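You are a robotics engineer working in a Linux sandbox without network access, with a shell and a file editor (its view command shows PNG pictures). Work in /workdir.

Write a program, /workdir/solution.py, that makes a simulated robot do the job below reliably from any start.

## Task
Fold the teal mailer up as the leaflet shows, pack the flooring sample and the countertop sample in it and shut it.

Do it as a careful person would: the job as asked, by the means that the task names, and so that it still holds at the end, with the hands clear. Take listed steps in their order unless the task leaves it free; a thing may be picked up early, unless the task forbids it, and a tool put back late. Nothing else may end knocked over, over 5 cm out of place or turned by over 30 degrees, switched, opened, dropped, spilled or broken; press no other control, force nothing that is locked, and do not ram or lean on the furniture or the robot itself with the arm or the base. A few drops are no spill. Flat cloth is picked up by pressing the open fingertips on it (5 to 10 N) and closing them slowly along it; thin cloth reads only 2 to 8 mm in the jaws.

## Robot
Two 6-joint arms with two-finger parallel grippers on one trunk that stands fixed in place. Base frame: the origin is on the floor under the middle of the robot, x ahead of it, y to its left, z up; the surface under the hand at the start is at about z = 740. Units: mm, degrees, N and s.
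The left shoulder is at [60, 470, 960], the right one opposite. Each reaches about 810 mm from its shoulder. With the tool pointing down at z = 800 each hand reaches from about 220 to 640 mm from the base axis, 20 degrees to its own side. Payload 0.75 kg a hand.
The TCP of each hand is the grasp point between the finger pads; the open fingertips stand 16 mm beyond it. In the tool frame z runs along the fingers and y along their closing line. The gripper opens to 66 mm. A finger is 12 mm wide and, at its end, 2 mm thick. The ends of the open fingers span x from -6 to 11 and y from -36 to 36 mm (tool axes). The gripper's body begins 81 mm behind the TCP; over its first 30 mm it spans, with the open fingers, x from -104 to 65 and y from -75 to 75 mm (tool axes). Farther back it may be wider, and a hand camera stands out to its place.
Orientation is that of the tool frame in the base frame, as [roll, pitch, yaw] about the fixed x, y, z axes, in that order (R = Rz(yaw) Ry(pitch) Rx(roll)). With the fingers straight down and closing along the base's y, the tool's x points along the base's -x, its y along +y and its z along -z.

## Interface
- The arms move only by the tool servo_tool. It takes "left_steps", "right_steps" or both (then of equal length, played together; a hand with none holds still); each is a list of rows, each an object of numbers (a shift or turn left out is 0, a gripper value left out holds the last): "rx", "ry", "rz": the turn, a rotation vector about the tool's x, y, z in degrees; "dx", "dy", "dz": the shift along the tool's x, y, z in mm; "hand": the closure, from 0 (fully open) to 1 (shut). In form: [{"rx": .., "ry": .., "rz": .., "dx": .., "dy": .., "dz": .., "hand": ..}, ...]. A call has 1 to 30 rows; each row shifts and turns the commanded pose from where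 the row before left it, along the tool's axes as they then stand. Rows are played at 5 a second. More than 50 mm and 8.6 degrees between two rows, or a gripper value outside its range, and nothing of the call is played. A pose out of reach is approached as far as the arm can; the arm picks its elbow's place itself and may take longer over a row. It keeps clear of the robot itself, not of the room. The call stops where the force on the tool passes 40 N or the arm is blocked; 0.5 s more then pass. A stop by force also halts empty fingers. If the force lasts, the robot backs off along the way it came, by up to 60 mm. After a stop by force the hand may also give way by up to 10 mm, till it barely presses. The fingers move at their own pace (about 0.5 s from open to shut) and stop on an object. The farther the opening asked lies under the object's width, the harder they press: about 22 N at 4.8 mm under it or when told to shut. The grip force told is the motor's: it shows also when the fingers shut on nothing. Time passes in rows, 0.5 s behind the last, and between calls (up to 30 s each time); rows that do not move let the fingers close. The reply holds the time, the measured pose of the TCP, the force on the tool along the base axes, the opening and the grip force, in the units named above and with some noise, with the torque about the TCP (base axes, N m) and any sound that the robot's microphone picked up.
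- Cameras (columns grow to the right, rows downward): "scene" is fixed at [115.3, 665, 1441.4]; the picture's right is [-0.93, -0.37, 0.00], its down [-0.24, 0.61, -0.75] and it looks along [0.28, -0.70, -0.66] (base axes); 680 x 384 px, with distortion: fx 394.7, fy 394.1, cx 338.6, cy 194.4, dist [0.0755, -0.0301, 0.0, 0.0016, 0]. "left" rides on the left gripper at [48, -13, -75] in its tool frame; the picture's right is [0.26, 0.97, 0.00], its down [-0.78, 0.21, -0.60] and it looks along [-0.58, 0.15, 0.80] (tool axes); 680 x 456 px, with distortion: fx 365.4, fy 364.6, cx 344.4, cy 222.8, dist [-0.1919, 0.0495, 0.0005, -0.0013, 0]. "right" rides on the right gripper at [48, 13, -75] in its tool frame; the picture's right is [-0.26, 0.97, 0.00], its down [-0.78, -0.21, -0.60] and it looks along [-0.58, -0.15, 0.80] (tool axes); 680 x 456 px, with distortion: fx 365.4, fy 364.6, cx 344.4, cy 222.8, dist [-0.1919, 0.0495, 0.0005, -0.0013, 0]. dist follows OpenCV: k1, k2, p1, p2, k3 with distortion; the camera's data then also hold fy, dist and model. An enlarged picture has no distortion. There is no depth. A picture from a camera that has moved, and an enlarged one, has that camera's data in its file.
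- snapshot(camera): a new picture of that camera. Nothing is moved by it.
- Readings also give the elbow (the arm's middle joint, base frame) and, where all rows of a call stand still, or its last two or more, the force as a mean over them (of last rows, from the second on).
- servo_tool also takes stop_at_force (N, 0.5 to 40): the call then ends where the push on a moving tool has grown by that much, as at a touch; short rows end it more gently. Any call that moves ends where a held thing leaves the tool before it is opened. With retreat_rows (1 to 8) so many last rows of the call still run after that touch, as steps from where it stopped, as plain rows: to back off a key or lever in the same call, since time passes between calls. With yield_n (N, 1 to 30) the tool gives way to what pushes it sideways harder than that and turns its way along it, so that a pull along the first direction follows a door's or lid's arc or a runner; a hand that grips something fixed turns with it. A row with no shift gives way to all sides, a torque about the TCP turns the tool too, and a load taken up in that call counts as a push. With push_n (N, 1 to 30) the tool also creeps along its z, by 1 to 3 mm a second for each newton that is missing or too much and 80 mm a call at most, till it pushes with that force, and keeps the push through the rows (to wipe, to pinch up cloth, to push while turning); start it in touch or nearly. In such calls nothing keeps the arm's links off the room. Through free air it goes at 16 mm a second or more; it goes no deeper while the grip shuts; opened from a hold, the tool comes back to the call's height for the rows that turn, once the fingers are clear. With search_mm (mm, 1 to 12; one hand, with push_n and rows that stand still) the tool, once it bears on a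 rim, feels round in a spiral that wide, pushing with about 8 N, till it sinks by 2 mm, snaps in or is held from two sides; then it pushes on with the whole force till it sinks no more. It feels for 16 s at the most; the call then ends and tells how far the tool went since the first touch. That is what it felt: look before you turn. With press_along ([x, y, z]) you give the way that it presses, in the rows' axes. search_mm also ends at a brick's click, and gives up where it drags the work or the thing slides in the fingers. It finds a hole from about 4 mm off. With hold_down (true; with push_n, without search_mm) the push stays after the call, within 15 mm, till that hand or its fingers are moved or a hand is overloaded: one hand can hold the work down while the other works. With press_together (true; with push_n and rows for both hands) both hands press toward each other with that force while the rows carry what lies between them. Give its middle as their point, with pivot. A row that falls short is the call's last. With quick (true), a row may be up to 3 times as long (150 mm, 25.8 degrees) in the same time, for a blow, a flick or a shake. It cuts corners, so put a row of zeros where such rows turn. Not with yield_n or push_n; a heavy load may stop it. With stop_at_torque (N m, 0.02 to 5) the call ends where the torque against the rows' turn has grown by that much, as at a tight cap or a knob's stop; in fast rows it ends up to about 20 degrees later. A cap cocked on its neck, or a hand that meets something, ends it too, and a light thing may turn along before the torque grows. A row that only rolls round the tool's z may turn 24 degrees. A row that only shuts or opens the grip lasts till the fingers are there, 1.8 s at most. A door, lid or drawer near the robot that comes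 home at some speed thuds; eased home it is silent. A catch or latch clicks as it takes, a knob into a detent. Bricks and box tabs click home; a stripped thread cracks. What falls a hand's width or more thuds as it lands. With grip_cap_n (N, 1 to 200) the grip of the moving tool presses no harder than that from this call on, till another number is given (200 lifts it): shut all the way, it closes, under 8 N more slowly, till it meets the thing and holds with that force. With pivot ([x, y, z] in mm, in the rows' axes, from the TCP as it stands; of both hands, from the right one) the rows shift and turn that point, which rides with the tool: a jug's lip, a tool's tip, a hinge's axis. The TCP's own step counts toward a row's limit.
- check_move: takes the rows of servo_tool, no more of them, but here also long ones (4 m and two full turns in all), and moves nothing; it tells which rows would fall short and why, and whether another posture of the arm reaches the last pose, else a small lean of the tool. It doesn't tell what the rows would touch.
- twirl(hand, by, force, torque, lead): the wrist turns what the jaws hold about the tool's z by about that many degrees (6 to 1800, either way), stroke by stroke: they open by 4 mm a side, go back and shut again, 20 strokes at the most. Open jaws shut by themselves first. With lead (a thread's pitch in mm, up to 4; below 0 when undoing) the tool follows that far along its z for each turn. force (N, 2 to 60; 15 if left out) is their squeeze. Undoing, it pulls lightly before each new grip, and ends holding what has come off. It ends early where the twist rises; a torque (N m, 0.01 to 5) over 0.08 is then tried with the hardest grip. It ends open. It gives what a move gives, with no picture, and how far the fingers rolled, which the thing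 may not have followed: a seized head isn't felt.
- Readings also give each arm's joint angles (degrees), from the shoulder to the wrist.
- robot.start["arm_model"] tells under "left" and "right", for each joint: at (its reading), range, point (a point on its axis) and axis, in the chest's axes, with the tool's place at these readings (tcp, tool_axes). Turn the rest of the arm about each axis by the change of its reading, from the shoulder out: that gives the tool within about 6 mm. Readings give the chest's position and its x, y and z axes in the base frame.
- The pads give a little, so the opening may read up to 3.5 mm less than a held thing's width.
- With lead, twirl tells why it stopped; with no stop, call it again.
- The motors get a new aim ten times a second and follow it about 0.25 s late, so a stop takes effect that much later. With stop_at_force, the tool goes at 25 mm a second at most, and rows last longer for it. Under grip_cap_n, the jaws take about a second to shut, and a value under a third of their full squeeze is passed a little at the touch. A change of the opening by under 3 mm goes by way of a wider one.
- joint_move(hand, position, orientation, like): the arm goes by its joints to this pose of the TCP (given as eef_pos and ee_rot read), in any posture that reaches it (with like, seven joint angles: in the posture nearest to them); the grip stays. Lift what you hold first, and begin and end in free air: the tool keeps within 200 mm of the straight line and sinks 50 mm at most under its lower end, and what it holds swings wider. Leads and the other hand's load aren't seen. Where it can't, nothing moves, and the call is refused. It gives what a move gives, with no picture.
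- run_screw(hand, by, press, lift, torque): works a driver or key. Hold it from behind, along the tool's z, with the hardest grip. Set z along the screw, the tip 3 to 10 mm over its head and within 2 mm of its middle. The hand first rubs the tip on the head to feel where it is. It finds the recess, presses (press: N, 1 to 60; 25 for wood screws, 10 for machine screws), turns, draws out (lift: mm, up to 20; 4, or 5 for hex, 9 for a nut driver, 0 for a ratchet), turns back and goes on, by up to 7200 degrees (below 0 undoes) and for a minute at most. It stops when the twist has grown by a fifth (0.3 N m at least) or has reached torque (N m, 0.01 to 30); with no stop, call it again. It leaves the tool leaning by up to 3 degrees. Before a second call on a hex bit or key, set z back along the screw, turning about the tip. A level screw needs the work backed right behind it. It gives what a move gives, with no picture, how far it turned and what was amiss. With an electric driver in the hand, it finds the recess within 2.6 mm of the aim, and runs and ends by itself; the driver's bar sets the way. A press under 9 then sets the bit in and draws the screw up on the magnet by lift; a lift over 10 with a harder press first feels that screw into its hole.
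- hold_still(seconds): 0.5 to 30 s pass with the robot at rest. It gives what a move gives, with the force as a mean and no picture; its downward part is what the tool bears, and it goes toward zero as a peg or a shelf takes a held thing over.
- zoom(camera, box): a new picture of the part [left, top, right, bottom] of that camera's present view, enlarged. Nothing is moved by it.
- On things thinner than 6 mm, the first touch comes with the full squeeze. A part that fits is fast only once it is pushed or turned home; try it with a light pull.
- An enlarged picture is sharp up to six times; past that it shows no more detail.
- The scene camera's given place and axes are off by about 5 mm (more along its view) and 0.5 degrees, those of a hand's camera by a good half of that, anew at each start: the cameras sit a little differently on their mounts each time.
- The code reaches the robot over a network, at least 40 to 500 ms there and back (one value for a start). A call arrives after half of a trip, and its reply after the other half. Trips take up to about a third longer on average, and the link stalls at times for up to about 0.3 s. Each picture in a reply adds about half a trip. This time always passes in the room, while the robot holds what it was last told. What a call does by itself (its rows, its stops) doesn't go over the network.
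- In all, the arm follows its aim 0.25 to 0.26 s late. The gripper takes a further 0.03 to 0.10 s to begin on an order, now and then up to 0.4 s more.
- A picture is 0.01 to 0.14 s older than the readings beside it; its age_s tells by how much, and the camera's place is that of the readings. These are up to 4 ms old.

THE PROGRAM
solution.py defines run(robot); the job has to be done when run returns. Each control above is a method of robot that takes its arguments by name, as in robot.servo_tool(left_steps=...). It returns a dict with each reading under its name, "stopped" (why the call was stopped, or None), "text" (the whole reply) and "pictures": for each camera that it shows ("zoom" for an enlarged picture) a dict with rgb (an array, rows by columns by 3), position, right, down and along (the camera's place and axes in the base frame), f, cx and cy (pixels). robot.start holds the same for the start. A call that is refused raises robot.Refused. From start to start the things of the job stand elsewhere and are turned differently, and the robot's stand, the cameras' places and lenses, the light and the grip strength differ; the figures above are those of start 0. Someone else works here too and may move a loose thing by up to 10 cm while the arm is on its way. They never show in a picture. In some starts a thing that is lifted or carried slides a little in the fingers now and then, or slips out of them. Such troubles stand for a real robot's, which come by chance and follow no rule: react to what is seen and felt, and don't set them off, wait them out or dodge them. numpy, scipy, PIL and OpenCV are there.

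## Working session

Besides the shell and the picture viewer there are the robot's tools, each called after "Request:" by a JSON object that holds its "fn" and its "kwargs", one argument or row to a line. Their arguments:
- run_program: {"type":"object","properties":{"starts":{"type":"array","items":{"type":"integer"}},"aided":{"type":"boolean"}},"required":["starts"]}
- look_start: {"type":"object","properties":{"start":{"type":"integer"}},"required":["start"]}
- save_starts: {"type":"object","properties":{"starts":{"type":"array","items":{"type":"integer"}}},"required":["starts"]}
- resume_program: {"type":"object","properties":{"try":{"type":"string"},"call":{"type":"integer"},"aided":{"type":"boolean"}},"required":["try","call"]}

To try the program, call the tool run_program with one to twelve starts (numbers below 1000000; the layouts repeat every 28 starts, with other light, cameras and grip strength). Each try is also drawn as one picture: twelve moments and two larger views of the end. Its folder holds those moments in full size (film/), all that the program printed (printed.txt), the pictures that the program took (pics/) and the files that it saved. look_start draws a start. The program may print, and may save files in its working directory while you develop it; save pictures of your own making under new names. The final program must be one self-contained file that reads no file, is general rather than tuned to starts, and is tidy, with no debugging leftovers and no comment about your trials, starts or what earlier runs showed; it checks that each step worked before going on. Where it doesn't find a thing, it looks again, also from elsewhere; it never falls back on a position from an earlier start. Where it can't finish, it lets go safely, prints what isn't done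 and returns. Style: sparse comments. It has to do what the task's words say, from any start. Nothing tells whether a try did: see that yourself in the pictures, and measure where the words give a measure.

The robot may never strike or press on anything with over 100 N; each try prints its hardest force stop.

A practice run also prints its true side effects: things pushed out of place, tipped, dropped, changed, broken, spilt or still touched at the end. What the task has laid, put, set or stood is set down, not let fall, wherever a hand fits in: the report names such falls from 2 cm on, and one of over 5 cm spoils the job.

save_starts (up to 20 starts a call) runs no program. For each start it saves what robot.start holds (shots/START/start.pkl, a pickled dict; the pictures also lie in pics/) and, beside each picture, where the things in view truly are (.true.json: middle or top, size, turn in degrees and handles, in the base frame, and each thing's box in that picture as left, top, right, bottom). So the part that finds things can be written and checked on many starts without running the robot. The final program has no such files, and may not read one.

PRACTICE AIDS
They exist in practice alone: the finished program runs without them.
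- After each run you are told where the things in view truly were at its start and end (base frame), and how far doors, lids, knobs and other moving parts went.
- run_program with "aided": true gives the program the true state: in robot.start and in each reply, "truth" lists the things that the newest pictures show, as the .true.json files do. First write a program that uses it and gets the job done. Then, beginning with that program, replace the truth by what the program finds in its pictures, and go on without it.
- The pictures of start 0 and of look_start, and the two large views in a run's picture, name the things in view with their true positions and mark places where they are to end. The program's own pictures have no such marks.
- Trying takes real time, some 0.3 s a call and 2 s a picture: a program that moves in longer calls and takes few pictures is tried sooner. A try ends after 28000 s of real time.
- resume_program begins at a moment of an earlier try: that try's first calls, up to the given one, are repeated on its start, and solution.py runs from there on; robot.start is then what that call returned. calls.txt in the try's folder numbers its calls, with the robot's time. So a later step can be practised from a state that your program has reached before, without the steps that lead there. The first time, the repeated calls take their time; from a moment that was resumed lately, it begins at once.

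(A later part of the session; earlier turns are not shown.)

View /workdir/runs/081_start4/film.png

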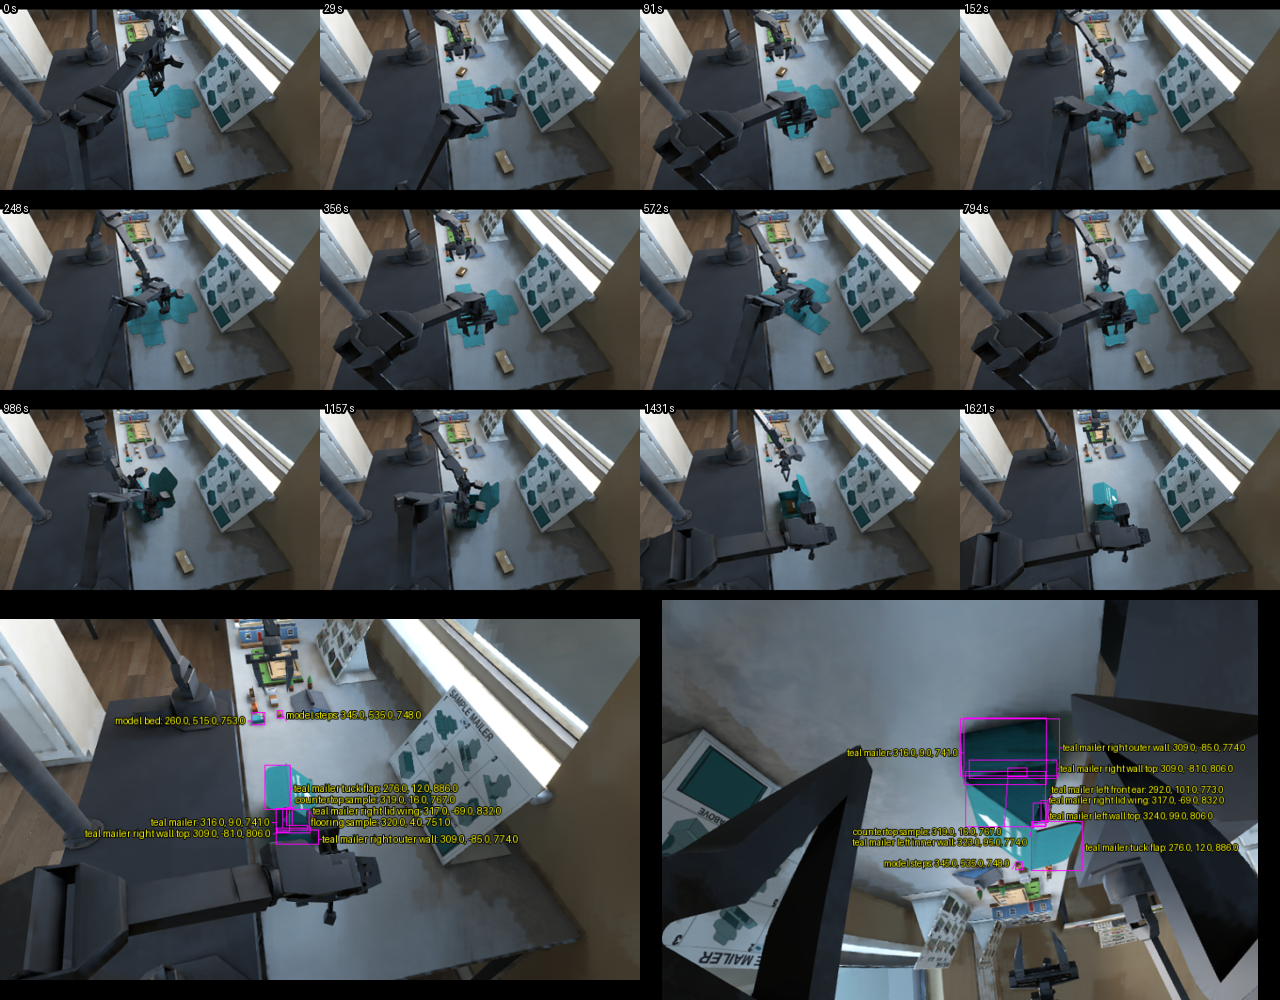

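```bash
cd /workdir && python3 dev/lg.py 081_start4 m 728 786 | cut -c1-150; python3 dev/lg.py 081_start4 f 728 786
```

```text
== 081_start4
728 t1424 M336,0,741/-90/0  -> [17 shutting the lid]
729 shut>hold_rim L(-133,-4,105 e-3,1,-5 F-4,-5,2 g0.0) M336,0,741/-90/0 f=89 b=84 l=-8 t=61 Rfe=90 Rbe=90 Ro=90 Rr=92 Ri=88 Rw=100 Lfe=90 Lbe=90 Lo=9
733 shut>hold_rim L(-91,-6,72 e-3,-1,-4 F-3,-4,3 g0.0) M336,0,741/-90/0   
734 shut>hold_rim>settle L(-88,-4,75 e0,1,-1 F-1,-0,-5 g0.0) M336,0,741/-90/0   
735 shut>hold_rim>settle L(-88,-5,76 e-0,0,-0 F4,6,-5 g0.0) M336,0,741/-90/0   
736 shut>hold_rim>land L(-88,-7,72 e-0,-2,-2 F-0,-1,3 g0.0) M336,0,741/-90/0   
737 shut>hold_rim>land L(-89,-7,70 e-1,-2,-2 F0,-0,3 g0.0) M336,0,741/-90/0   
738 shut>hold_rim>land L(-89,-6,69 e-1,-1,-1 F-1,-2,6 g0.0) M336,0,741/-90/0   
739 shut>hold_rim>land L(-88,-6,69 e-0,-1,1 F-2,-3,8 g0.0) M336,0,741/-90/0   
740 shut>hold_rim>land L(-89,-6,68 e-0,0,-0 F2,1,22 g0.0) M336,0,742/-90/0   
741 shut>hold_rim>calm L(-89,-6,68 e-1,-0,-0 F-1,-2,16 g0.0) M336,0,741/-90/0   
742 shut>push_lid_shut R(-13,114,198 e-1,-1,4 F-4,5,3 g65.2) M336,0,741/-90/0   
743 shut>push_lid_shut R(-15,-5,145 e-3,-1,-1 F-9,7,1 g65.1) M335,0,741/-90/0 l=46 t=67  
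744 t>push_lid_shut>settle R(-14,-5,148 e-2,-1,1 F1,-1,-4 g65.1) M335,0,741/-90/0 l=44  
745 t>push_lid_shut>settle R(-13,-4,146 e-1,-1,-1 F-12,7,1 g65.2) M335,0,741/-90/0 t=72  
746 shut>push_lid_shut R(-13,-8,114 e-1,-1,-0 F2,-3,0 g47.5) M336,0,741/-90/0 l=51 t=111 stopped in row 14 (right hand): the held thing left the tool;
747 hut>push_lid_shut>sync M336,0,741/-90/0  stopped (right hand): the held thing left the tool; the commanded pose is now the measured one 
748 t>push_lid_shut>settle R(-11,-8,115 e1,-0,0 F1,-1,1 g44.5) M336,-1,741/-90/0 t=113  
749 shut>push_lid_shut R(-18,-5,98 e-6,3,17 F1,-1,8 g65.9) M340,2,741/-90/0 l=57 t=106  
750 shut>push_lid_shut R(-19,-54,84 e-7,-2,12 F-1,0,6 g65.8) M320,0,741/-94/0 b=86 l=81 t=64  
751 hut>push_lid_shut>land R(-19,-55,82 e-7,-3,12 F-2,0,5 g65.8) M320,0,741/-94/0 l=83  
752 hut>push_lid_shut>land R(-19,-55,80 e-7,-3,12 F0,-0,6 g65.8) M320,0,741/-94/0 l=85 t=60  
753 hut>push_lid_shut>land R(-19,-55,79 e-7,-3,13 F-1,-0,7 g65.7) M320,0,741/-94/0 l=86 t=57  
754 hut>push_lid_shut>land R(-19,-55,78 e-7,-3,14 F-0,-0,7 g65.7) M320,0,741/-94/0 t=53  
755 hut>push_lid_shut>land R(-19,-55,77 e-7,-3,15 F1,-1,8 g65.7) M320,0,741/-95/0 l=87 t=48  
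756 hut>push_lid_shut>land R(-18,-58,78 e1,-3,1 F8,-3,1 g66.0) M319,0,741/-95/0 t=50  
757 hut>push_lid_shut>wait M319,0,741/-95/0 l=86 t=51  
758 shut>lift R(-25,-56,154 e-6,-1,14 F0,-0,-5 g66.0) L(-86,-1,155 e2,5,15 F1,-1,-5 g0.0) M317,2,741/-94/0 l=53 t=53  
759 look_at_lid>stand_back R(333,13,226 e-4,2,6 F-1,2,-5 g66.0) L(-335,10,227 e-2,2,7 F1,-0,-5 g66.2) M317,2,741/-94/0   
763 shut>hold_rim L(-127,-0,122 e3,5,12 F-3,-5,3 g0.1) M317,2,741/-94/0   
767 shut>hold_rim L(-84,1,90 e4,6,14 F-5,-4,3 g0.1) M317,2,741/-94/0   
768 shut>hold_rim>settle L(-87,-4,77 e1,1,1 F0,1,2 g0.1) M317,2,741/-94/0   
769 shut>hold_rim>settle L(-89,-5,75 e-1,-0,-1 F1,0,2 g0.1) M317,2,741/-94/0   
770 shut>hold_rim>settle L(-88,-5,78 e0,0,2 F1,-1,-4 g0.1) M317,2,741/-94/0   
771 shut>hold_rim>land L(-86,-2,77 e2,3,3 F-2,-4,3 g0.1) M317,2,741/-94/0   
772 shut>hold_rim>land L(-87,-2,76 e1,3,4 F-3,-5,3 g0.1) M317,2,741/-94/0   
773 shut>hold_rim>land L(-87,-3,74 e1,2,4 F-3,-6,4 g0.1) M317,2,741/-94/0   
774 shut>hold_rim>land L(-87,-2,72 e1,3,4 F-3,-5,3 g0.1) M317,2,741/-94/0   
775 shut>hold_rim>land L(-86,-2,72 e2,3,6 F-1,-3,4 g0.1) M317,2,741/-94/0   
776 shut>hold_rim>land L(-88,-4,68 e-2,-2,-3 F1,0,15 g0.1) M317,2,742/-94/0   
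777 shut>hold_rim>calm L(-87,-4,68 e-1,-2,-3 F-0,-1,8 g0.1) M317,2,741/-94/0   
778 shut>bend_tuck R(131,-74,137 e8,6,13 F2,-1,7 g66.0) M317,2,741/-94/0   
779 ut>bend_tuck>halt>sync M317,2,741/-94/0   
780 ut>bend_tuck>halt>sync M317,2,741/-94/0   
   780 !! an arm was stopped: out of reach shut>bend_tuck>halt>sync
781 shut>withdraw>release L(-125,-4,100 e0,-1,-1 F3,5,-4 g24.9) M317,2,741/-94/0 l=48  
782 shut>withdraw>lift L(-125,-3,129 e-0,0,-1 F1,-1,-5 g24.9) M317,2,741/-94/0   
783 shut>withdraw>release R(133,-74,140 e-46,14,4 F-4,1,3 g66.0) M317,2,741/-94/0   
784 draw>release>halt>sync M317,2,741/-94/0   
785 draw>release>halt>sync M317,2,741/-94/0   
   785 !! an arm was stopped: out of reach shut>withdraw>release>halt>sync
786 shut>withdraw>rest R(263,24,170 e-0,1,0 F5,-5,-1 g66.0) L(-254,-11,172 e2,2,2 F1,1,-5 g66.0) M317,2,741/-94/0   
== 081_start4
   728 wing>done>look_at_lid>look 3.5,-0.4,-0.2 hits 489 0.94
728 t1424 M336,0,741/-90/0  -> [17 shutting the lid]
   732 >hold_rim>still_there>look 3.2,0.4,-0.3 hits 363 0.98
   762 shut>done>look_at_lid>look 0.1,-0.4,0.1 hits 292 0.98
   766 >hold_rim>still_there>look -0.4,-0.2,-0.0 hits 260 0.97
   780 !! an arm was stopped: out of reach shut>bend_tuck>halt>sync
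   785 !! an arm was stopped: out of reach shut>withdraw>release>halt>sync
```

```bash
cd /workdir && python3 dev/lg.py 081_start0 m 757 786 | cut -c1-150;  python3 dev/lg.py 081_start13 m 706 730 | cut -c1-150; python3 dev/lg.py 081_start17 m 712 735 | cut -c1-150
```

```text
== 081_start0
757 shut>hold_rim>land L(-87,-6,72 e1,-1,0 F0,0,2 g0.1) M336,5,741/-90/0 f=88 b=84 l=-11 t=63 Rfe=90 Rbe=90 Ro=90 Rr=92 Ri=87 Rw=100 Lfe=90 Lbe=90 Lo=
758 shut>hold_rim>land L(-87,-7,69 e1,-2,-1 F-0,-1,6 g0.1) M336,5,741/-90/0   
759 shut>hold_rim>land L(-87,-7,69 e1,-2,1 F-0,-3,8 g0.1) M336,5,741/-90/0   
760 shut>hold_rim>land L(-86,-7,68 e1,0,-1 F2,5,19 g0.1) M336,5,741/-90/0   
761 shut>hold_rim>calm L(-87,-7,69 e-0,0,-0 F0,0,11 g0.1) M336,5,741/-90/0   
762 shut>push_lid_shut R(-10,118,209 e2,-2,15 F-8,8,3 g64.7) M336,5,741/-90/0   
763 shut>push_lid_shut R(-9,-1,151 e3,-2,4 F-10,8,1 g64.6) M336,5,741/-90/0 l=32 t=81  
764 t>push_lid_shut>settle R(-11,1,148 e1,-0,2 F10,-6,0 g64.7) M336,5,741/-90/0 l=30 t=86  
765 t>push_lid_shut>settle R(-12,1,147 e-0,-0,0 F9,-5,1 g64.7) M336,5,741/-90/0 t=88  
766 shut>push_lid_shut R(-12,-4,117 e0,-0,3 F-1,0,7 g47.0) M336,5,741/-90/0 l=47 t=109  
767 t>push_lid_shut>settle R(-12,-2,114 e0,1,-1 F11,-7,4 g46.6) M336,5,741/-90/0 l=49 t=114  
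768 t>push_lid_shut>settle R(-12,-2,114 e-0,1,-0 F1,-0,-2 g46.6) M336,5,741/-90/0   
769 shut>push_lid_shut R(-14,-7,86 e-2,-3,6 F-0,-3,12 g66.1) M336,5,741/-90/0 l=69 t=107  
770 shut>push_lid_shut R(-9,-53,70 e3,-1,-2 F-2,3,4 g65.6) M334,4,741/-91/0 l=92 t=86  
771 hut>push_lid_shut>land R(-8,-53,68 e4,-1,-2 F-2,2,4 g65.6) M334,4,741/-91/0 l=93 t=86  
772 hut>push_lid_shut>land R(-8,-54,66 e4,-2,-2 F-3,2,5 g65.4) M334,4,741/-91/0 l=95 t=84  
773 hut>push_lid_shut>land R(-8,-54,64 e4,-2,-2 F1,1,4 g65.5) M334,4,741/-91/0 l=97 t=82  
774 hut>push_lid_shut>land R(-9,-54,64 e3,-2,-0 F1,1,8 g65.1) M334,4,741/-91/0   
775 hut>push_lid_shut>land R(-9,-54,63 e0,-0,-1 F-7,5,12 g65.4) M334,4,741/-91/0   
776 hut>push_lid_shut>wait M334,4,741/-91/0   
777 shut>lift R(-9,-57,143 e-0,-3,3 F1,-0,-4 g65.0) L(-86,-7,138 e1,1,-2 F-0,-1,-4 g0.1) M333,4,741/-91/0 b=86  
778 look_at_lid>stand_back R(342,9,221 e1,-1,1 F-1,-1,-5 g65.0) L(-331,11,220 e-2,1,0 F0,1,-5 g65.6) M333,4,741/-91/0   
781 t1551 M333,4,741/-91/0  -> [18 end]
== 081_start13
706 shut>hold_rim>land L(-87,-5,70 e1,-0,-2 F-4,-4,2 g0.2) M338,-3,741/-90/0 f=89 b=84 l=-9 t=62 Rfe=90 Rbe=90 Ro=90 Rr=90 Ri=90 Rw=98 Lfe=90 Lbe=90 L
707 shut>hold_rim>land L(-87,-5,69 e1,0,-1 F-3,-4,4 g0.2) M338,-3,741/-90/0   
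708 shut>hold_rim>land L(-86,-5,69 e0,0,-0 F4,5,19 g0.2) M338,-3,741/-90/0   
709 shut>hold_rim>calm L(-87,-5,69 e0,0,-0 F3,3,14 g0.2) M338,-3,742/-90/0   
710 shut>push_lid_shut R(-11,118,199 e1,-1,5 F-7,7,2 g64.8) M338,-3,741/-90/0   
711 shut>push_lid_shut R(-10,1,149 e2,0,2 F-9,8,1 g64.6) M338,-3,741/-90/0 l=43 t=67  
712 t>push_lid_shut>settle R(-12,0,146 e0,-1,-1 F10,-5,2 g64.6) M338,-3,741/-90/0 t=74  
713 t>push_lid_shut>settle R(-12,-0,145 e-0,-1,-2 F9,-6,2 g64.7) M338,-3,741/-90/0   
714 shut>push_lid_shut R(-13,-6,115 e-1,-2,1 F2,-2,1 g46.3) M338,-3,741/-90/0 l=50 t=111 stopped in row 14 (right hand): the held thing left the tool;
715 hut>push_lid_shut>sync M338,-3,741/-90/0 l=52  
716 t>push_lid_shut>settle R(-12,-1,114 e-0,2,-0 F10,-9,3 g46.5) M342,-4,741/-90/0 l=50 t=112  
717 t>push_lid_shut>settle R(-13,-1,117 e-1,3,3 F-9,5,1 g46.6) M344,-3,741/-90/0 l=49 t=109  
718 shut>push_lid_shut R(-14,-4,81 e-2,1,0 F0,-2,5 g66.1) M357,-2,741/-89/0 l=82 t=67  
719 shut>push_lid_shut R(-13,-52,75 e-1,-0,3 F1,1,10 g65.8) M323,-1,741/-88/0 l=90 t=42  
720 hut>push_lid_shut>land R(-13,-52,74 e-1,-0,4 F-0,0,11 g65.8) M323,-1,741/-88/0 t=38  
721 hut>push_lid_shut>land R(-13,-52,73 e-1,-0,5 F1,-1,12 g65.8) M323,-1,741/-88/0 l=91 t=36  
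722 hut>push_lid_shut>land R(-13,-53,73 e0,-0,-0 F4,-1,9 g65.8) M323,-1,741/-88/0 t=34  
723 hut>push_lid_shut>wait M323,-1,741/-88/0 t=32  
724 shut>lift R(-14,-53,141 e-1,-1,1 F2,-1,-5 g65.8) L(-85,-1,156 e2,4,16 F-1,-1,-5 g0.2) M319,-1,741/-87/0 l=57 t=53  
725 look_at_lid>stand_back R(335,17,223 e1,1,3 F-1,2,-4 g65.8) L(-340,5,226 e-4,1,6 F1,0,-6 g65.6) M319,-1,741/-87/0   
729 shut>hold_rim L(-128,-0,120 e2,5,10 F-5,-5,2 g0.0) M319,-1,741/-87/0   
== 081_start17
712 shut>hold_rim>land L(-87,-5,72 e1,0,-0 F-4,-4,4 g0.1) M343,-3,741/-91/0 f=88 b=84 l=-12 t=66 Rfe=90 Rbe=90 Ro=90 Rr=91 Ri=88 Rw=101 Lfe=90 Lbe=90 
713 shut>hold_rim>land L(-87,-4,69 e1,1,-1 F-3,-3,4 g0.1) M343,-3,741/-91/0   
714 shut>hold_rim>land L(-86,-3,69 e2,2,1 F-3,-4,4 g0.1) M343,-3,741/-91/0   
715 shut>hold_rim>land L(-87,-3,68 e-0,0,-1 F3,5,18 g0.1) M343,-3,741/-91/0   
716 shut>hold_rim>calm L(-87,-3,68 e-1,-0,-1 F2,2,11 g0.1) M343,-3,742/-91/1   
717 shut>push_lid_shut R(-11,119,193 e1,-1,-2 F-3,2,3 g66.0) M343,-3,742/-91/0   
718 shut>push_lid_shut R(-12,1,148 e0,-0,1 F-11,7,0 g65.9) M342,-3,741/-91/0 l=39 t=78  
719 t>push_lid_shut>settle R(-12,1,147 e0,0,-0 F9,-6,2 g66.0) M342,-3,741/-91/0 t=80  
720 shut>push_lid_shut R(-12,-3,115 e0,-0,0 F1,-2,10 g47.2) M343,-3,741/-91/0 l=48 t=115  
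721 shut>push_lid_shut R(-13,-2,91 e-1,2,10 F5,-4,18 g65.4) M343,-3,741/-91/0 l=61  
722 shut>push_lid_shut R(-10,-50,74 e2,2,2 F5,1,14 g65.5) M341,-3,741/-92/0 l=85 t=46  
723 hut>push_lid_shut>land R(-10,-51,73 e2,1,3 F5,1,16 g65.5) M341,-3,741/-92/0 t=41  
724 hut>push_lid_shut>land R(-10,-51,73 e2,1,5 F7,-0,17 g65.5) M341,-3,741/-92/0 t=39  
725 hut>push_lid_shut>land R(-10,-51,73 e0,-0,-0 F5,-2,14 g65.7) M341,-3,741/-92/0 t=37  
726 hut>push_lid_shut>wait M341,-3,741/-92/0 l=86  
727 shut>lift R(-10,-52,138 e0,-1,-2 F1,1,-5 g66.3) L(-87,-2,140 e-0,1,-0 F-1,-3,-4 g0.1) M338,-2,741/-92/0 l=54 t=55  
728 look_at_lid>stand_back R(335,15,219 e2,-0,-1 F-1,0,-4 g66.3) L(-340,7,221 e-3,3,1 F0,-1,-5 g66.1) M338,-2,741/-92/0   
732 shut>hold_rim L(-132,-2,108 e-2,3,-2 F-4,-4,2 g0.0) M338,-2,741/-92/0 b=91  
```

```bash
cd /workdir && for s in 2 7 10 1 20 25; do python3 dev/lg.py 081_start$s m 660 999 | grep -E '==|push_lid|shut>lift' | grep -v -E 'land' | head -13 | cut -c1-135 | sed 's/^\([0-9]*\) [^ ]*push_lid_shut/\1 /'; done
```

```text
== 081_start2
688  R(-15,123,199 e-3,2,5 F-7,7,2 g66.0) M337,0,742/-90/0   
689  R(-13,5,146 e-1,3,-1 F-9,7,1 g65.9) M337,0,741/-90/0 l=46 t=70  
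690 >settle R(-12,2,147 e-0,-1,-0 F-9,8,1 g65.9) M337,0,741/-90/0 l=44  
691 >settle R(-13,1,147 e-1,-1,-0 F-10,7,1 g66.0) M337,0,741/-90/0   
692  R(-12,-3,115 e-0,-0,0 F6,-3,10 g47.3) M337,0,741/-90/0 b=85 l=47 t=115  
693  R(-15,-1,88 e-3,2,7 F5,-5,16 g65.5) M338,0,741/-90/0 l=66  
694  R(-15,-51,73 e-3,1,1 F1,-1,13 g64.5) M319,1,741/-91/0 b=91 l=85 t=53  
698 >wait M319,2,741/-91/0 l=86 t=46  
699 shut>lift R(-17,-50,138 e-2,1,-2 F1,0,-5 g65.0) L(-92,-8,134 e-2,0,-6 F-1,-1,-4 g0.0) M319,2,741/-91/0 l=53 t=57  
729  R(-15,114,190 e-3,2,-5 F-1,2,3 g66.1) M345,2,741/-77/0   
730  R(-14,-5,144 e-2,2,-3 F-11,6,-1 g66.1) M345,2,741/-77/0 l=44  
731 >settle R(-12,-6,146 e-0,0,-1 F-10,7,-1 g66.1) M345,2,741/-77/0   
== 081_start7
692  R(-13,120,201 e-1,0,6 F-7,7,2 g64.9) M345,1,742/-91/0   
693  R(-12,4,144 e0,2,-3 F-10,7,1 g64.9) M345,1,742/-91/0 l=48 t=66  
694 >settle R(-12,1,145 e0,-1,-1 F-10,8,1 g64.9) M345,1,742/-91/0 l=46  
695 >settle R(-12,2,148 e-0,0,1 F1,1,-4 g64.9) M345,1,742/-91/0 l=45  
696  R(-12,-2,114 e0,1,-0 F3,-2,0 g49.3) M345,1,741/-91/0 l=50 t=113 stopped in row 14 (right hand): the held thing l
697 >sync M345,1,741/-91/0 t=115 stopped (right hand): the held thing left the tool; the commanded pose is now the mea
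698  R(-16,2,97 e-4,5,17 F-3,1,9 g63.9) M347,2,741/-91/0 l=55  
699  R(-16,-52,81 e-4,0,9 F-2,1,5 g66.0) M328,1,741/-95/0 b=86 l=82 t=66  
704 >wait M328,1,741/-95/0   
705 shut>lift R(-21,-52,151 e-5,1,11 F-0,0,-4 g65.9) L(-87,-3,152 e1,4,12 F1,-1,-6 g0.0) M327,2,741/-95/0 l=53  
734  R(-13,117,205 e-1,0,11 F-1,2,3 g65.9) M330,4,741/-93/0   
735  R(-14,-2,160 e-2,-0,13 F-10,6,-1 g65.9) M330,4,741/-93/0 l=37 t=65  
== 081_start10
778  R(-12,120,208 e-0,0,13 F-7,8,2 g64.9) M340,2,741/-90/0   
779  R(-14,0,151 e-2,-1,4 F-10,8,1 g64.8) M340,2,741/-90/0 l=35 t=78  
780 >settle R(-13,0,149 e-1,-1,2 F8,-7,1 g64.9) M340,2,741/-90/0 l=34 t=82  
781 >settle R(-12,1,144 e0,-0,-3 F-1,1,4 g65.0) M340,2,741/-90/0 t=88  
782  R(-12,-2,117 e-0,1,3 F-0,0,11 g46.3) M340,2,741/-90/0 l=45 t=115  
783 >settle R(-12,-2,114 e-0,1,-0 F0,-0,1 g48.4) M340,2,741/-90/0 l=46 stopped in row 1 (right hand): the held thing lef
785 >settle R(-12,-2,115 e-0,2,1 F-8,6,2 g47.7) M340,2,741/-90/0   
786  R(-14,-3,87 e-2,1,6 F2,-4,12 g65.1) M341,3,741/-89/0 l=66  
787  R(-12,-53,74 e-0,-1,2 F0,-1,11 g64.2) M320,1,741/-91/0 b=87 l=87 t=48  
791 >wait M320,2,741/-91/0 t=36  
792 shut>lift R(-14,-54,143 e-1,-1,3 F0,-1,-4 g64.6) L(-85,-1,152 e4,5,12 F0,1,-6 g0.2) M318,2,741/-91/0 l=55 t=56  
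883  R(-12,114,193 e-0,0,-1 F-2,2,3 g63.8) M320,4,742/-90/0   
== 081_start1
681  R(-11,118,200 e1,-0,5 F-8,8,2 g66.0) M341,-8,742/-88/0   
682  R(-13,-1,149 e-1,-1,2 F-9,8,2 g65.9) M341,-8,741/-88/0 l=39 t=76  
683 >settle R(-12,-0,146 e-0,-0,-1 F8,-7,0 g66.0) M341,-8,741/-88/0 l=38 t=82  
684 >settle R(-12,1,146 e-0,1,-0 F-8,7,1 g66.0) M341,-8,741/-88/0 l=36 t=83  
685  R(-10,-3,115 e2,1,0 F2,-2,8 g47.3) M341,-8,741/-88/0 b=86 l=48 t=115  
686 >settle R(-11,-2,114 e1,2,-0 F14,-8,6 g47.2) M341,-7,742/-88/0 b=85 l=49  
687 >settle R(-12,-4,112 e0,0,-2 F1,0,6 g46.8) M341,-7,741/-88/0 l=52  
688  R(-15,-11,83 e-3,-6,2 F2,-6,12 g64.9) M342,-7,741/-88/0 l=78 t=101  
689  R(-10,-53,67 e2,-1,-5 F-1,3,6 g65.0) M341,-7,741/-88/0 l=98 t=80  
693 >wait M341,-7,741/-88/0   
694 shut>lift R(-10,-54,139 e0,-2,-1 F0,-0,-5 g64.5) L(-88,-4,138 e2,2,-2 F0,-1,-5 g0.0) M341,-7,741/-88/0   
== 081_start20
784  R(-12,118,201 e0,-2,7 F-7,7,2 g63.5) M333,5,742/-90/0   
785  R(-13,1,149 e-1,-0,2 F-10,7,1 g63.5) M332,5,741/-90/0 l=36 t=80  
786 >settle R(-13,2,147 e-1,1,1 F9,-7,1 g63.5) M332,5,741/-90/0 t=82  
787 >settle R(-11,0,147 e1,-1,0 F-11,6,0 g63.5) M332,5,741/-90/0 l=34 t=84  
788  R(-11,-0,117 e1,2,2 F1,-1,1 g49.0) M332,5,741/-90/0 l=45 t=113 stopped in row 14 (right hand): the held thing le
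789 >sync M335,5,741/-90/0 l=50  
790 >settle R(-11,-1,114 e1,2,-0 F6,-6,2 g48.8) M335,5,741/-90/0 t=110  
791 >settle R(-12,-2,117 e0,1,2 F-11,5,1 g49.0) M335,5,741/-90/0 l=49 t=107  
792  R(-14,-5,83 e-2,-1,3 F1,-3,8 g64.5) M342,6,741/-88/0 l=76 t=95  
793  R(-10,-53,71 e2,-1,-1 F-3,3,5 g64.6) M325,2,741/-95/0 l=93 t=85  
799 >wait M325,2,741/-95/0   
800 shut>lift R(-10,-55,143 e-1,-1,3 F0,-1,-5 g64.2) L(-84,-4,156 e3,3,16 F-0,-1,-5 g0.1) M324,1,741/-95/0   
== 081_start25
733  R(-10,117,199 e2,-2,5 F-7,8,3 g65.9) M344,-2,742/-89/0   
734  R(-11,-0,145 e1,-1,-2 F-10,8,0 g65.8) M344,-2,741/-89/0 l=44 t=71  
735 >settle R(-12,0,146 e-0,-0,-1 F1,1,-2 g65.9) M344,-2,741/-89/0 l=42 t=74  
736 >settle R(-13,1,148 e-1,1,1 F8,-7,-0 g65.9) M344,-2,741/-89/0 l=40 t=75  
737  R(-11,-2,115 e1,2,1 F-1,0,9 g47.2) M344,-2,741/-89/0 l=48 t=115  
738 >settle R(-11,-3,114 e1,1,-0 F12,-7,4 g47.2) M344,-2,741/-89/0 l=49  
739  R(-13,-4,88 e-1,1,7 F1,-1,15 g63.9) M344,-1,741/-89/0 l=67  
740  R(-9,-52,67 e3,-0,-5 F0,1,7 g65.9) M337,-3,741/-93/0 l=92 t=87  
744 >wait M337,-3,741/-93/0   
745 shut>lift R(-9,-53,135 e-0,-1,-5 F1,1,-4 g66.1) L(-91,-8,135 e-1,-1,-5 F-0,-1,-6 g0.0) M336,-5,741/-93/0   
```

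```bash
cd /workdir && cat dev/h1.py | head -20; python3 dev/h1.py '081*' f,b 9 18 1 | cut -c1-330
```

```text
"""h1.py RUNS crease... : history of crease angles"""
import sys; sys.path.insert(0,'dev')
from lg import *
keys=[k for k in ORDER if tag(k) in sys.argv[2].split(',')]; lo,hi=int(sys.argv[3]),int(sys.argv[4]); th=float((sys.argv[5:] or [.6])[0])
for d in sorted(glob.glob('runs/'+sys.argv[1])):
    last={}; o=[]; step=-1
    for l,T in read(d[5:]):
        if l[0]=='step': step=l[2]; lo<=step<=hi and o.append('|%d|'%step)
        if l[0]=='move' and lo<=step<=hi:
            A=tang(T); c=[k for k in keys if k in A and abs(A[k]-last.get(k,-99))>=th]
            if c: o.append(place(l[8]).split('>')[-1][:7]+':'+','.join((tag(k) if len(keys)>1 else '')+'%.1f'%A[k] for k in c)); last.update({k:A[k] for k in c})
    print(d[9:],*o)
start0 |9| hold_fr:f88.2,b-0.0 haul_ba:b50.9 haul_ba:b91.6 |10| |11| ease_ba:b87.4 |12| release:b85.0 |13| |14| |15| |16| |17| |18|
start1 |9| hold_fr:f87.8,b-0.0 haul_ba:b57.3 haul_ba:b92.4 |10| |11| ease_ba:b87.7 |12| rest:b85.1 |13| |14| bend_tu:b84.1 |15| sweep_w:b86.9 |16| sweep_w:b84.6 |17| push_li:b85.8 settle:b84.7 |18|
start10 |9| hold_fr:f88.4,b-0.0 carry:f87.3 haul_ba:b54.5 haul_ba:b92.3 |10| |11| ease_ba:b88.1 |12| release:b87.0 rest:b85.0 |13| |14| |15| |16| |17| push_li:b87.4 bend_tu:b84.5 |18|
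start13 |9| hold_fr:f88.5,b0.0 haul_ba:b58.9 haul_ba:b92.5 |10| |11| ease_ba:b88.4 |12| release:b85.5 rest:b84.2 |13| |14| |15| |16| |17| |18|
start17 |9| hold_fr:f88.0,b0.0 haul_ba:b45.7 haul_ba:b88.7 press:b91.8 |10| |11| ease_ba:b87.5 |12| release:b85.7 skim:b84.7 |13| |14| |15| |16| |17| hold_ri:b91.2
start2 |9| hold_fr:f88.9,b-0.0 press:f87.4 carry:f88.4 haul_ba:b58.0 haul_ba:b91.4 |10| |11| ease_ba:b87.1 roll_si:b88.2 |12| rest:b86.5 settle:b85.5 roll_si:b84.4 |13| |14| |15| |16| |17| push_li:b91.2 wait:f89.4 bend_tu:b83.8
start20 |9| hold_fr:f87.7,b0.0 haul_ba:b54.1 haul_ba:b92.5 |10| |11| ease_ba:b88.2 |12| release:b86.6 rest:b84.4 |13| |14| |15| |16| |17| |18|
start25 |9| hold_fr:f88.1,b-0.0 haul_ba:b53.5 haul_ba:b92.4 |10| |11| ease_ba:b88.5 |12| release:b86.2 rest:b84.9 |13| |14| |15| sweep_w:b86.7 |16| sweep_w:b84.8 |17| |18|
start4 |9| hold_fr:f88.6,b-0.0 calm:f87.5 haul_ba:b53.9 haul_ba:b91.6 |10| |11| ease_ba:b88.2 roll_si:f88.5 |12| release:b85.8 skim:b84.8 |13| |14| |15| sweep_w:b85.9 |16| sweep_w:b84.4 |17| push_li:b86.2
start7 |9| hold_fr:f88.8,b-0.0 haul_ba:b57.0 haul_ba:b92.0 |10| |11| ease_ba:b88.0 |12| rest:b84.7 look_at:b83.7 |13| |14| |15| |16| |17| push_li:b86.5 grip:b83.5 lift:b84.8 bend_tu:b83.7 |18|
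```

```bash
cd /workdir && python3 dev/lg.py 081_start0 m 468 480 both | cut -c1-190; python3 dev/lg.py 081_start17 m 262 280 both | cut -c1-190; python3 dev/lg.py 081_start20 m 286 298 both | cut -c1-190;  python3 dev/lg.py 081_start20 m 448 461 | cut -c1-150
```

```text
== 081_start0
468 e_back_wall>hold_front R(53,-59,131 e-1,-0,-1 F6,-2,1 g41.4) L(-267,-5,166 e-3,-2,-4 F3,1,-2 g66.0) M320,-5,742/-91/0 f=88 Rfe=101 Rbe=102 Ri=16 Lfe=101 Lbe=92 Li=12  
472 e_back_wall>hold_front R(39,-59,43 e-1,-2,-3 F5,-2,3 g41.4) L(-267,-5,166 e-3,-2,-4 F2,2,-2 g66.0) M320,-5,742/-91/0   
473 wall>hold_front>settle R(41,-59,43 e1,-1,-3 F-6,4,-5 g41.4) L(-267,-5,167 e-3,-2,-3 F2,2,-1 g66.0) M320,-5,742/-91/0   
474 k_wall>hold_front>grip R(42,-58,44 e2,-1,-2 F-7,2,0 g1.8) L(-267,-5,167 e-3,-2,-3 F2,2,-2 g66.0) M318,-5,742/-91/0   
475 _wall>hold_front>press R(42,-59,43 e0,-1,-0 F-4,3,17 g1.8) L(-267,-5,167 e-3,-2,-3 F2,2,-2 g66.0) M317,-5,742/-91/0   
476 _front>press>halt>sync R(42,-59,43 e-1,-0,0 F-2,1,-0 g1.8) L(-267,-5,167 e-3,-2,-3 F1,2,-2 g66.0) M317,-4,742/-91/0   
477 _front>press>halt>sync R(41,-59,44 e-1,-0,0 F1,-2,-0 g1.8) L(-267,-5,167 e0,0,0 F-1,-3,-2 g66.0) M317,-4,742/-91/0   
   477 !! an arm was stopped: out of reach raise_back_wall>hold_front>press>halt>sync
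478 _wall>withdraw>release R(68,-59,86 e2,1,-2 F-7,4,-5 g27.1) L(-267,-5,168 e0,0,1 F-1,-2,-1 g66.0) M317,-4,742/-91/0   
479 ack_wall>withdraw>lift R(65,-57,128 e-1,2,-2 F1,0,-6 g27.1) L(-267,-4,168 e0,0,1 F-0,-2,-1 g66.0) M317,-4,742/-91/0   
480 ack_wall>withdraw>rest R(256,9,172 e0,3,2 F-1,1,-5 g65.7) L(-263,-0,173 e2,3,3 F1,1,-4 g66.0) M317,-4,742/-91/0   
== 081_start17
262 ld_floor>press_on>land R(56,-57,83 e1,-2,0 F-1,5,-1 g66.0) L(-49,21,3 e-0,-0,-0 F10,1,19 g0.2) M342,11,741/-56/0 f=6 Rbe=102 Lbe=92  
263 _front>hold_floor>calm R(56,-57,83 e1,-3,0 F-2,4,-3 g66.0) L(-49,21,3 e-0,-0,-0 F6,1,15 g0.2) M342,11,741/-56/0   
264 fold_front>fold R(57,-132,3 e2,-3,-2 F-1,2,2 g66.0) L(-49,21,3 e-1,-0,-0 F6,-0,14 g0.2) M342,11,741/-56/0   
265 fold_front>fold>skim R(57,-133,1 e2,-3,-1 F1,-2,11 g66.0) L(-50,21,3 e-1,0,-0 F6,-0,13 g0.2) M342,11,741/-56/0   
266 fold_front>fold>skim R(57,-132,1 e2,-4,-1 F4,-12,8 g66.0) L(-50,21,3 e-1,0,-0 F6,0,14 g0.2) M342,11,741/-56/0   
267 fold_front>fold>skim R(57,-131,1 e2,-5,-1 F5,-14,11 g66.0) L(-50,21,3 e-1,0,-0 F6,-0,14 g0.2) M342,11,741/-56/0   
268 fold_front>fold>skim R(57,-130,1 e2,-5,-1 F3,-13,10 g66.0) L(-50,21,3 e-1,0,-0 F6,-0,13 g0.2) M342,11,741/-56/0   
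269 fold_front>fold>skim R(57,-128,1 e2,-5,-1 F5,-13,8 g66.0) L(-50,21,3 e-1,0,-0 F6,1,14 g0.2) M342,11,741/-56/0   
270 fold_front>fold>skim R(56,-126,1 e1,-4,-2 F4,-11,6 g66.0) L(-50,21,3 e-1,0,-0 F6,-1,14 g0.2) M342,11,741/-56/0   
271 fold_front>fold>skim R(56,-124,1 e1,-4,-2 F3,-11,6 g66.0) L(-50,21,3 e-1,0,-0 F5,-1,14 g0.2) M341,11,741/-56/0   
272 fold_front>fold R(58,-79,47 e3,-49,-1 F2,-8,-2 g66.0) L(-51,25,3 e-2,4,-0 F1,2,18 g0.2) M348,15,741/-52/0 f=56  
273 fold_front>fold R(57,-25,47 e2,5,-1 F2,-11,4 g66.0) L(-51,25,3 e-2,4,-0 F2,3,16 g0.2) M348,16,741/-52/0 f=114  
277 fold_front>fold R(56,-17,33 e1,-4,1 F-1,9,4 g65.9) L(-49,20,6 e0,5,3 F-1,1,0 g0.2) M349,16,741/-52/0 f=142 Rfe=-13 Lfe=-13 stopped in row 15 (left hand): the force on the tool passed its
278 d_front>fold>halt>sync R(56,-17,33 e-0,-0,1 F0,-0,4 g66.0) L(-49,20,6 e-0,5,3 F-2,1,-0 g0.2) M349,17,741/-51/0 f=140 Rfe=-10 Lfe=-10  
279 d_front>fold>halt>sync R(56,-16,34 e-0,0,1 F-1,1,3 g66.0) L(-50,20,6 e-1,-0,-0 F-1,0,-0 g0.2) M349,17,741/-51/0 Rfe=-9 Lfe=-9  
   279 !! an arm was stopped: stopped in row 15 (left hand): the force on the tool passed its limit  fold_front>fold>halt>sync
280 front>withdraw>release R(56,-16,35 e-1,1,2 F-0,2,3 g66.0) L(-68,21,52 e1,-0,-0 F8,-1,-4 g25.1) M349,19,741/-51/0 f=139 Rfe=-7 Lfe=-7  
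== 081_start20
286 fold_front>fold>skim R(56,-130,1 e1,-5,-2 F4,-9,5 g65.8) L(-51,19,3 e0,0,-0 F8,-0,15 g0.0) M337,12,741/-56/0 f=5 Rbe=102 Lbe=92  
287 fold_front>fold>skim R(56,-129,1 e1,-5,-3 F3,-9,3 g65.8) L(-51,19,3 e0,0,-0 F7,-0,15 g0.0) M337,12,741/-56/0   
288 fold_front>fold>skim R(56,-128,1 e1,-6,-3 F3,-11,5 g65.8) L(-51,19,3 e0,0,-0 F8,2,16 g0.0) M337,12,741/-56/0   
289 fold_front>fold>skim R(55,-125,0 e0,-5,-4 F3,-11,8 g65.8) L(-51,19,3 e0,0,-0 F6,1,14 g0.0) M337,12,741/-56/0   
290 fold_front>fold>skim R(57,-124,1 e2,-3,-4 F0,-2,-1 g65.8) L(-51,19,4 e0,0,-0 F7,1,16 g0.0) M337,12,741/-56/0   
291 fold_front>fold R(56,-84,41 e1,-54,-7 F5,-14,3 g65.8) L(-52,23,3 e-1,5,-0 F2,4,18 g0.0) M343,17,741/-53/0 f=51  
292 fold_front>fold R(55,-26,45 e0,4,-3 F2,-11,5 g65.8) L(-52,23,3 e-1,5,-0 F3,4,17 g0.0) M343,17,741/-53/0 f=114  
296 fold_front>fold R(55,-16,30 e-0,-3,-2 F-1,5,4 g65.8) L(-49,18,7 e2,5,3 F0,0,1 g0.0) M344,18,741/-51/0 f=144 Rfe=-19 Lfe=-19 stopped in row 17 (left hand): the force on the tool passed it
297 d_front>fold>halt>sync R(54,-16,30 e-0,-0,1 F1,0,4 g65.8) L(-49,18,6 e2,4,3 F1,-0,-1 g0.0) M345,19,741/-51/0 Rfe=-17 Lfe=-17  
298 d_front>fold>halt>sync R(54,-15,31 e-1,0,1 F0,1,3 g65.8) L(-50,18,6 e-1,0,-0 F-1,0,0 g0.0) M345,19,741/-51/0 f=143 Rfe=-16 Lfe=-16  
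   298 !! an arm was stopped: stopped in row 17 (left hand): the force on the tool passed its limit  fold_front>fold>halt>sync
== 081_start20
448 pry_side>pry>skim L(-223,3,3 e5,2,4 F-7,-7,13 g66.0) M317,2,742/-92/0 f=88 Rfe=101 Rbe=102 Ri=10 Lfe=101 Lbe=92  
449 pry_side>pry>skim L(-223,3,3 e5,2,5 F-5,-8,15 g66.0) M317,2,742/-92/0   
450 pry_side>pry>skim L(-223,3,3 e5,2,6 F-7,-6,21 g66.0) M317,2,742/-92/0   
451 pry_side>pry>skim L(-223,3,3 e5,2,7 F-7,-8,22 g66.0) M317,2,742/-92/0   
452 pry_side>pry>skim L(-223,3,3 e5,3,8 F-9,-12,23 g66.0) M317,2,742/-92/0   
453 pry_side>pry>skim L(-222,3,3 e5,3,9 F-8,-9,24 g66.0) M317,2,742/-92/0   
454 pry_side>pry>skim L(-222,3,3 e5,3,10 F-9,-10,27 g66.0) M317,2,742/-92/0   
455 pry_side>pry>skim L(-222,4,3 e5,3,11 F-10,-11,28 g66.0) M317,2,742/-92/0   
456 pry_side>pry>skim L(-222,4,3 e6,3,12 F-9,-9,32 g66.0) M318,1,742/-92/0   
457 pry_side>pry>skim L(-221,4,3 e6,4,13 F-11,-12,34 g66.0) M318,1,742/-92/0   
458 pry_side>pry>skim L(-221,4,3 e6,4,14 F-12,-11,37 g66.0) M318,1,742/-92/0   
459 pry_side>pry>skim L(-221,4,3 e6,4,15 F1,0,6 g66.0) M318,1,742/-92/0  stopped in row 1 (left hand): the force on the tool passed its limit at 40 N 
460 ide>pry>skim>halt>sync M318,1,742/-92/0   
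461 ide>pry>skim>halt>sync M318,1,741/-92/0   
   461 !! an arm was stopped: stopped in row 1 (left hand): the force on the tool passed its limit a pry_side>pry>skim>halt>sync
```

```bash
cd /workdir && python3 dev/h1.py '081*' f,Rfe,Lfe 4 4 2 | sed 's/fold://g; s/pry:[^ ]* //g' | cut -c1-420; for s in 0 1 4; do python3 dev/lg.py 081_start$s m 200 330 both | grep -E 'fold_front>fold(>wait)? ' | tail -4| cut -c1-170; done
```

```text
start0 |4| hold_up:f0.1,Rfe0.0,Lfe0.0 f50.7 f111.9 f145.9,Rfe-23.6,Lfe-23.6 wait:f149.4,Rfe-37.9,Lfe-37.9 f88.7,Rfe-17.6,Lfe-17.6
start1 |4| hold_up:f0.1,Rfe0.0,Lfe0.0 f48.0 f109.6 f145.8,Rfe-23.1,Lfe-23.1 wait:f150.1,Rfe-40.8,Lfe-40.8 f89.1,Rfe-19.6,Lfe-19.6
start10 |4| hold_up:f0.1,Rfe0.1,Lfe0.0 f53.1 f115.3 f148.0,Rfe-28.9,Lfe-28.9 wait:f152.9,Rfe-51.3,Lfe-51.3 f90.8,Rfe-26.2,Lfe-26.2
start13 |4| hold_up:f0.1,Rfe0.0,Lfe0.0 f49.3 f113.1 f147.1,Rfe-26.9,Lfe-26.9 wait:f151.1,Rfe-44.5,Lfe-44.5 f89.8,Rfe-21.8,Lfe-21.8
start17 |4| hold_up:f0.1,Rfe0.0,Lfe0.0 f56.1 f113.9 f141.5,Rfe-12.6,Lfe-12.6 sync:Rfe-10.2,Lfe-10.2 release:f138.7,Rfe-6.7,Lfe-6.7 release:f82.0,Rfe-0.8,Lfe-0.8 f125.9 f147.6,Rfe-28.0,Lfe-28.0 wait:f150.8,Rfe-43.6,Lfe-43.6 f89.9,Rfe-21.8,Lfe-21.8
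start2 |4| hold_up:f0.2,Rfe0.0,Lfe0.0 f52.6 f114.6 f147.9,Rfe-29.0,Lfe-29.0 wait:f151.7,Rfe-47.1,Lfe-47.1 f90.1,Rfe-23.4,Lfe-23.4
start20 |4| hold_up:f0.2,Rfe0.0,Lfe0.0 f50.7 f114.0 f144.1,Rfe-19.1,Lfe-19.1 sync:Rfe-15.8,Lfe-15.8 release:f141.3,Rfe-12.8,Lfe-12.8 release:f83.3,Rfe-5.5,Lfe-5.5 f126.9 f147.4,Rfe-27.8,Lfe-27.8 wait:f150.9,Rfe-44.1,Lfe-44.1 f89.9,Rfe-21.9,Lfe-21.9
start25 |4| hold_up:f0.3,Rfe-0.0,Lfe0.0 f55.2 f111.5 f146.2,Rfe-24.6,Lfe-24.6 wait:f148.6,Rfe-34.5,Lfe-34.5 f88.3,Rfe-16.0,Lfe-16.0
start4 |4| hold_up:f0.1,Rfe0.0,Lfe0.0 f57.2 f115.1 f147.7,Rfe-28.1,Lfe-28.1 wait:f152.1,Rfe-48.6,Lfe-48.6 f90.5,Rfe-24.8,Lfe-24.8
start7 |4| hold_up:f0.1,Rfe0.0,Lfe0.1 f50.1 f111.5 f146.3,Rfe-24.8,Lfe-24.8 wait:f149.6,Rfe-38.8,Lfe-38.8 f89.0,Rfe-18.6,Lfe-18.6
297 fold_front>fold R(56,-25,45 e1,5,-2 F2,-13,4 g66.1) L(-49,25,3 e-1,4,-0 F3,2,16 g0.4) M346,16,741/-52/0 f=112  
301 fold_front>fold R(54,-15,28 e-1,-2,-4 F3,-17,14 g66.1) L(-50,21,3 e-0,5,-0 F3,2,18 g0.4) M347,16,741/-51/0 f=146 Rfe=-24 Lfe=-24  
302 fold_front>fold>wait R(54,-12,25 e-1,0,-6 F1,-12,9 g66.1) L(-50,21,3 e-1,5,-0 F2,2,17 g0.4) M347,16,741/-51/0 f=149 Rfe=-38 Lfe=-38  
303 fold_front>fold R(53,-75,106 e-2,1,-4 F0,-1,-5 g66.1) L(-50,21,3 e-1,5,-0 F2,2,18 g0.4) M347,16,741/-51/0 f=89 Rfe=-18 Lfe=-18  
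273 fold_front>fold R(58,-27,45 e3,3,-3 F2,-12,4 g65.9) L(-52,28,3 e-2,5,-0 F4,2,15 g0.0) M346,8,741/-50/0 f=110  
277 fold_front>fold R(55,-16,27 e0,-4,-4 F1,-16,16 g65.9) L(-52,23,3 e-1,5,-0 F2,2,17 g0.0) M347,9,741/-50/0 f=146 Rfe=-23 Lfe=-23  
278 fold_front>fold>wait R(55,-14,24 e0,-1,-7 F-0,-12,10 g65.9) L(-52,23,3 e-1,5,-0 F2,3,16 g0.0) M347,9,741/-50/0 f=150 Rfe=-41 Lfe=-41  
279 fold_front>fold R(55,-78,108 e-0,-3,-2 F1,-1,-6 g65.9) L(-52,23,3 e-2,5,-0 F1,2,18 g0.0) M347,9,741/-50/0 f=89 Rfe=-20 Lfe=-20  
320 fold_front>fold R(57,-25,45 e2,5,-3 F2,-12,4 g66.0) L(-52,25,3 e-1,5,0 F2,4,17 g0.0) M347,14,741/-52/0 f=115  
324 fold_front>fold R(55,-15,28 e0,-2,-4 F2,-17,15 g66.0) L(-53,21,3 e-1,5,-0 F2,3,18 g0.0) M347,15,741/-52/0 f=148 Rfe=-28 Lfe=-28  
325 fold_front>fold>wait R(56,-13,25 e1,-0,-7 F-0,-8,10 g66.0) L(-53,21,3 e-1,5,0 F3,3,19 g0.0) M347,15,741/-52/0 f=152 Rfe=-49 Lfe=-49  
326 fold_front>fold R(55,-75,105 e0,0,-5 F1,0,-5 g66.0) L(-53,21,3 e-1,5,0 F1,3,19 g0.0) M347,15,741/-52/0 f=90 Rfe=-25 Lfe=-25  
```

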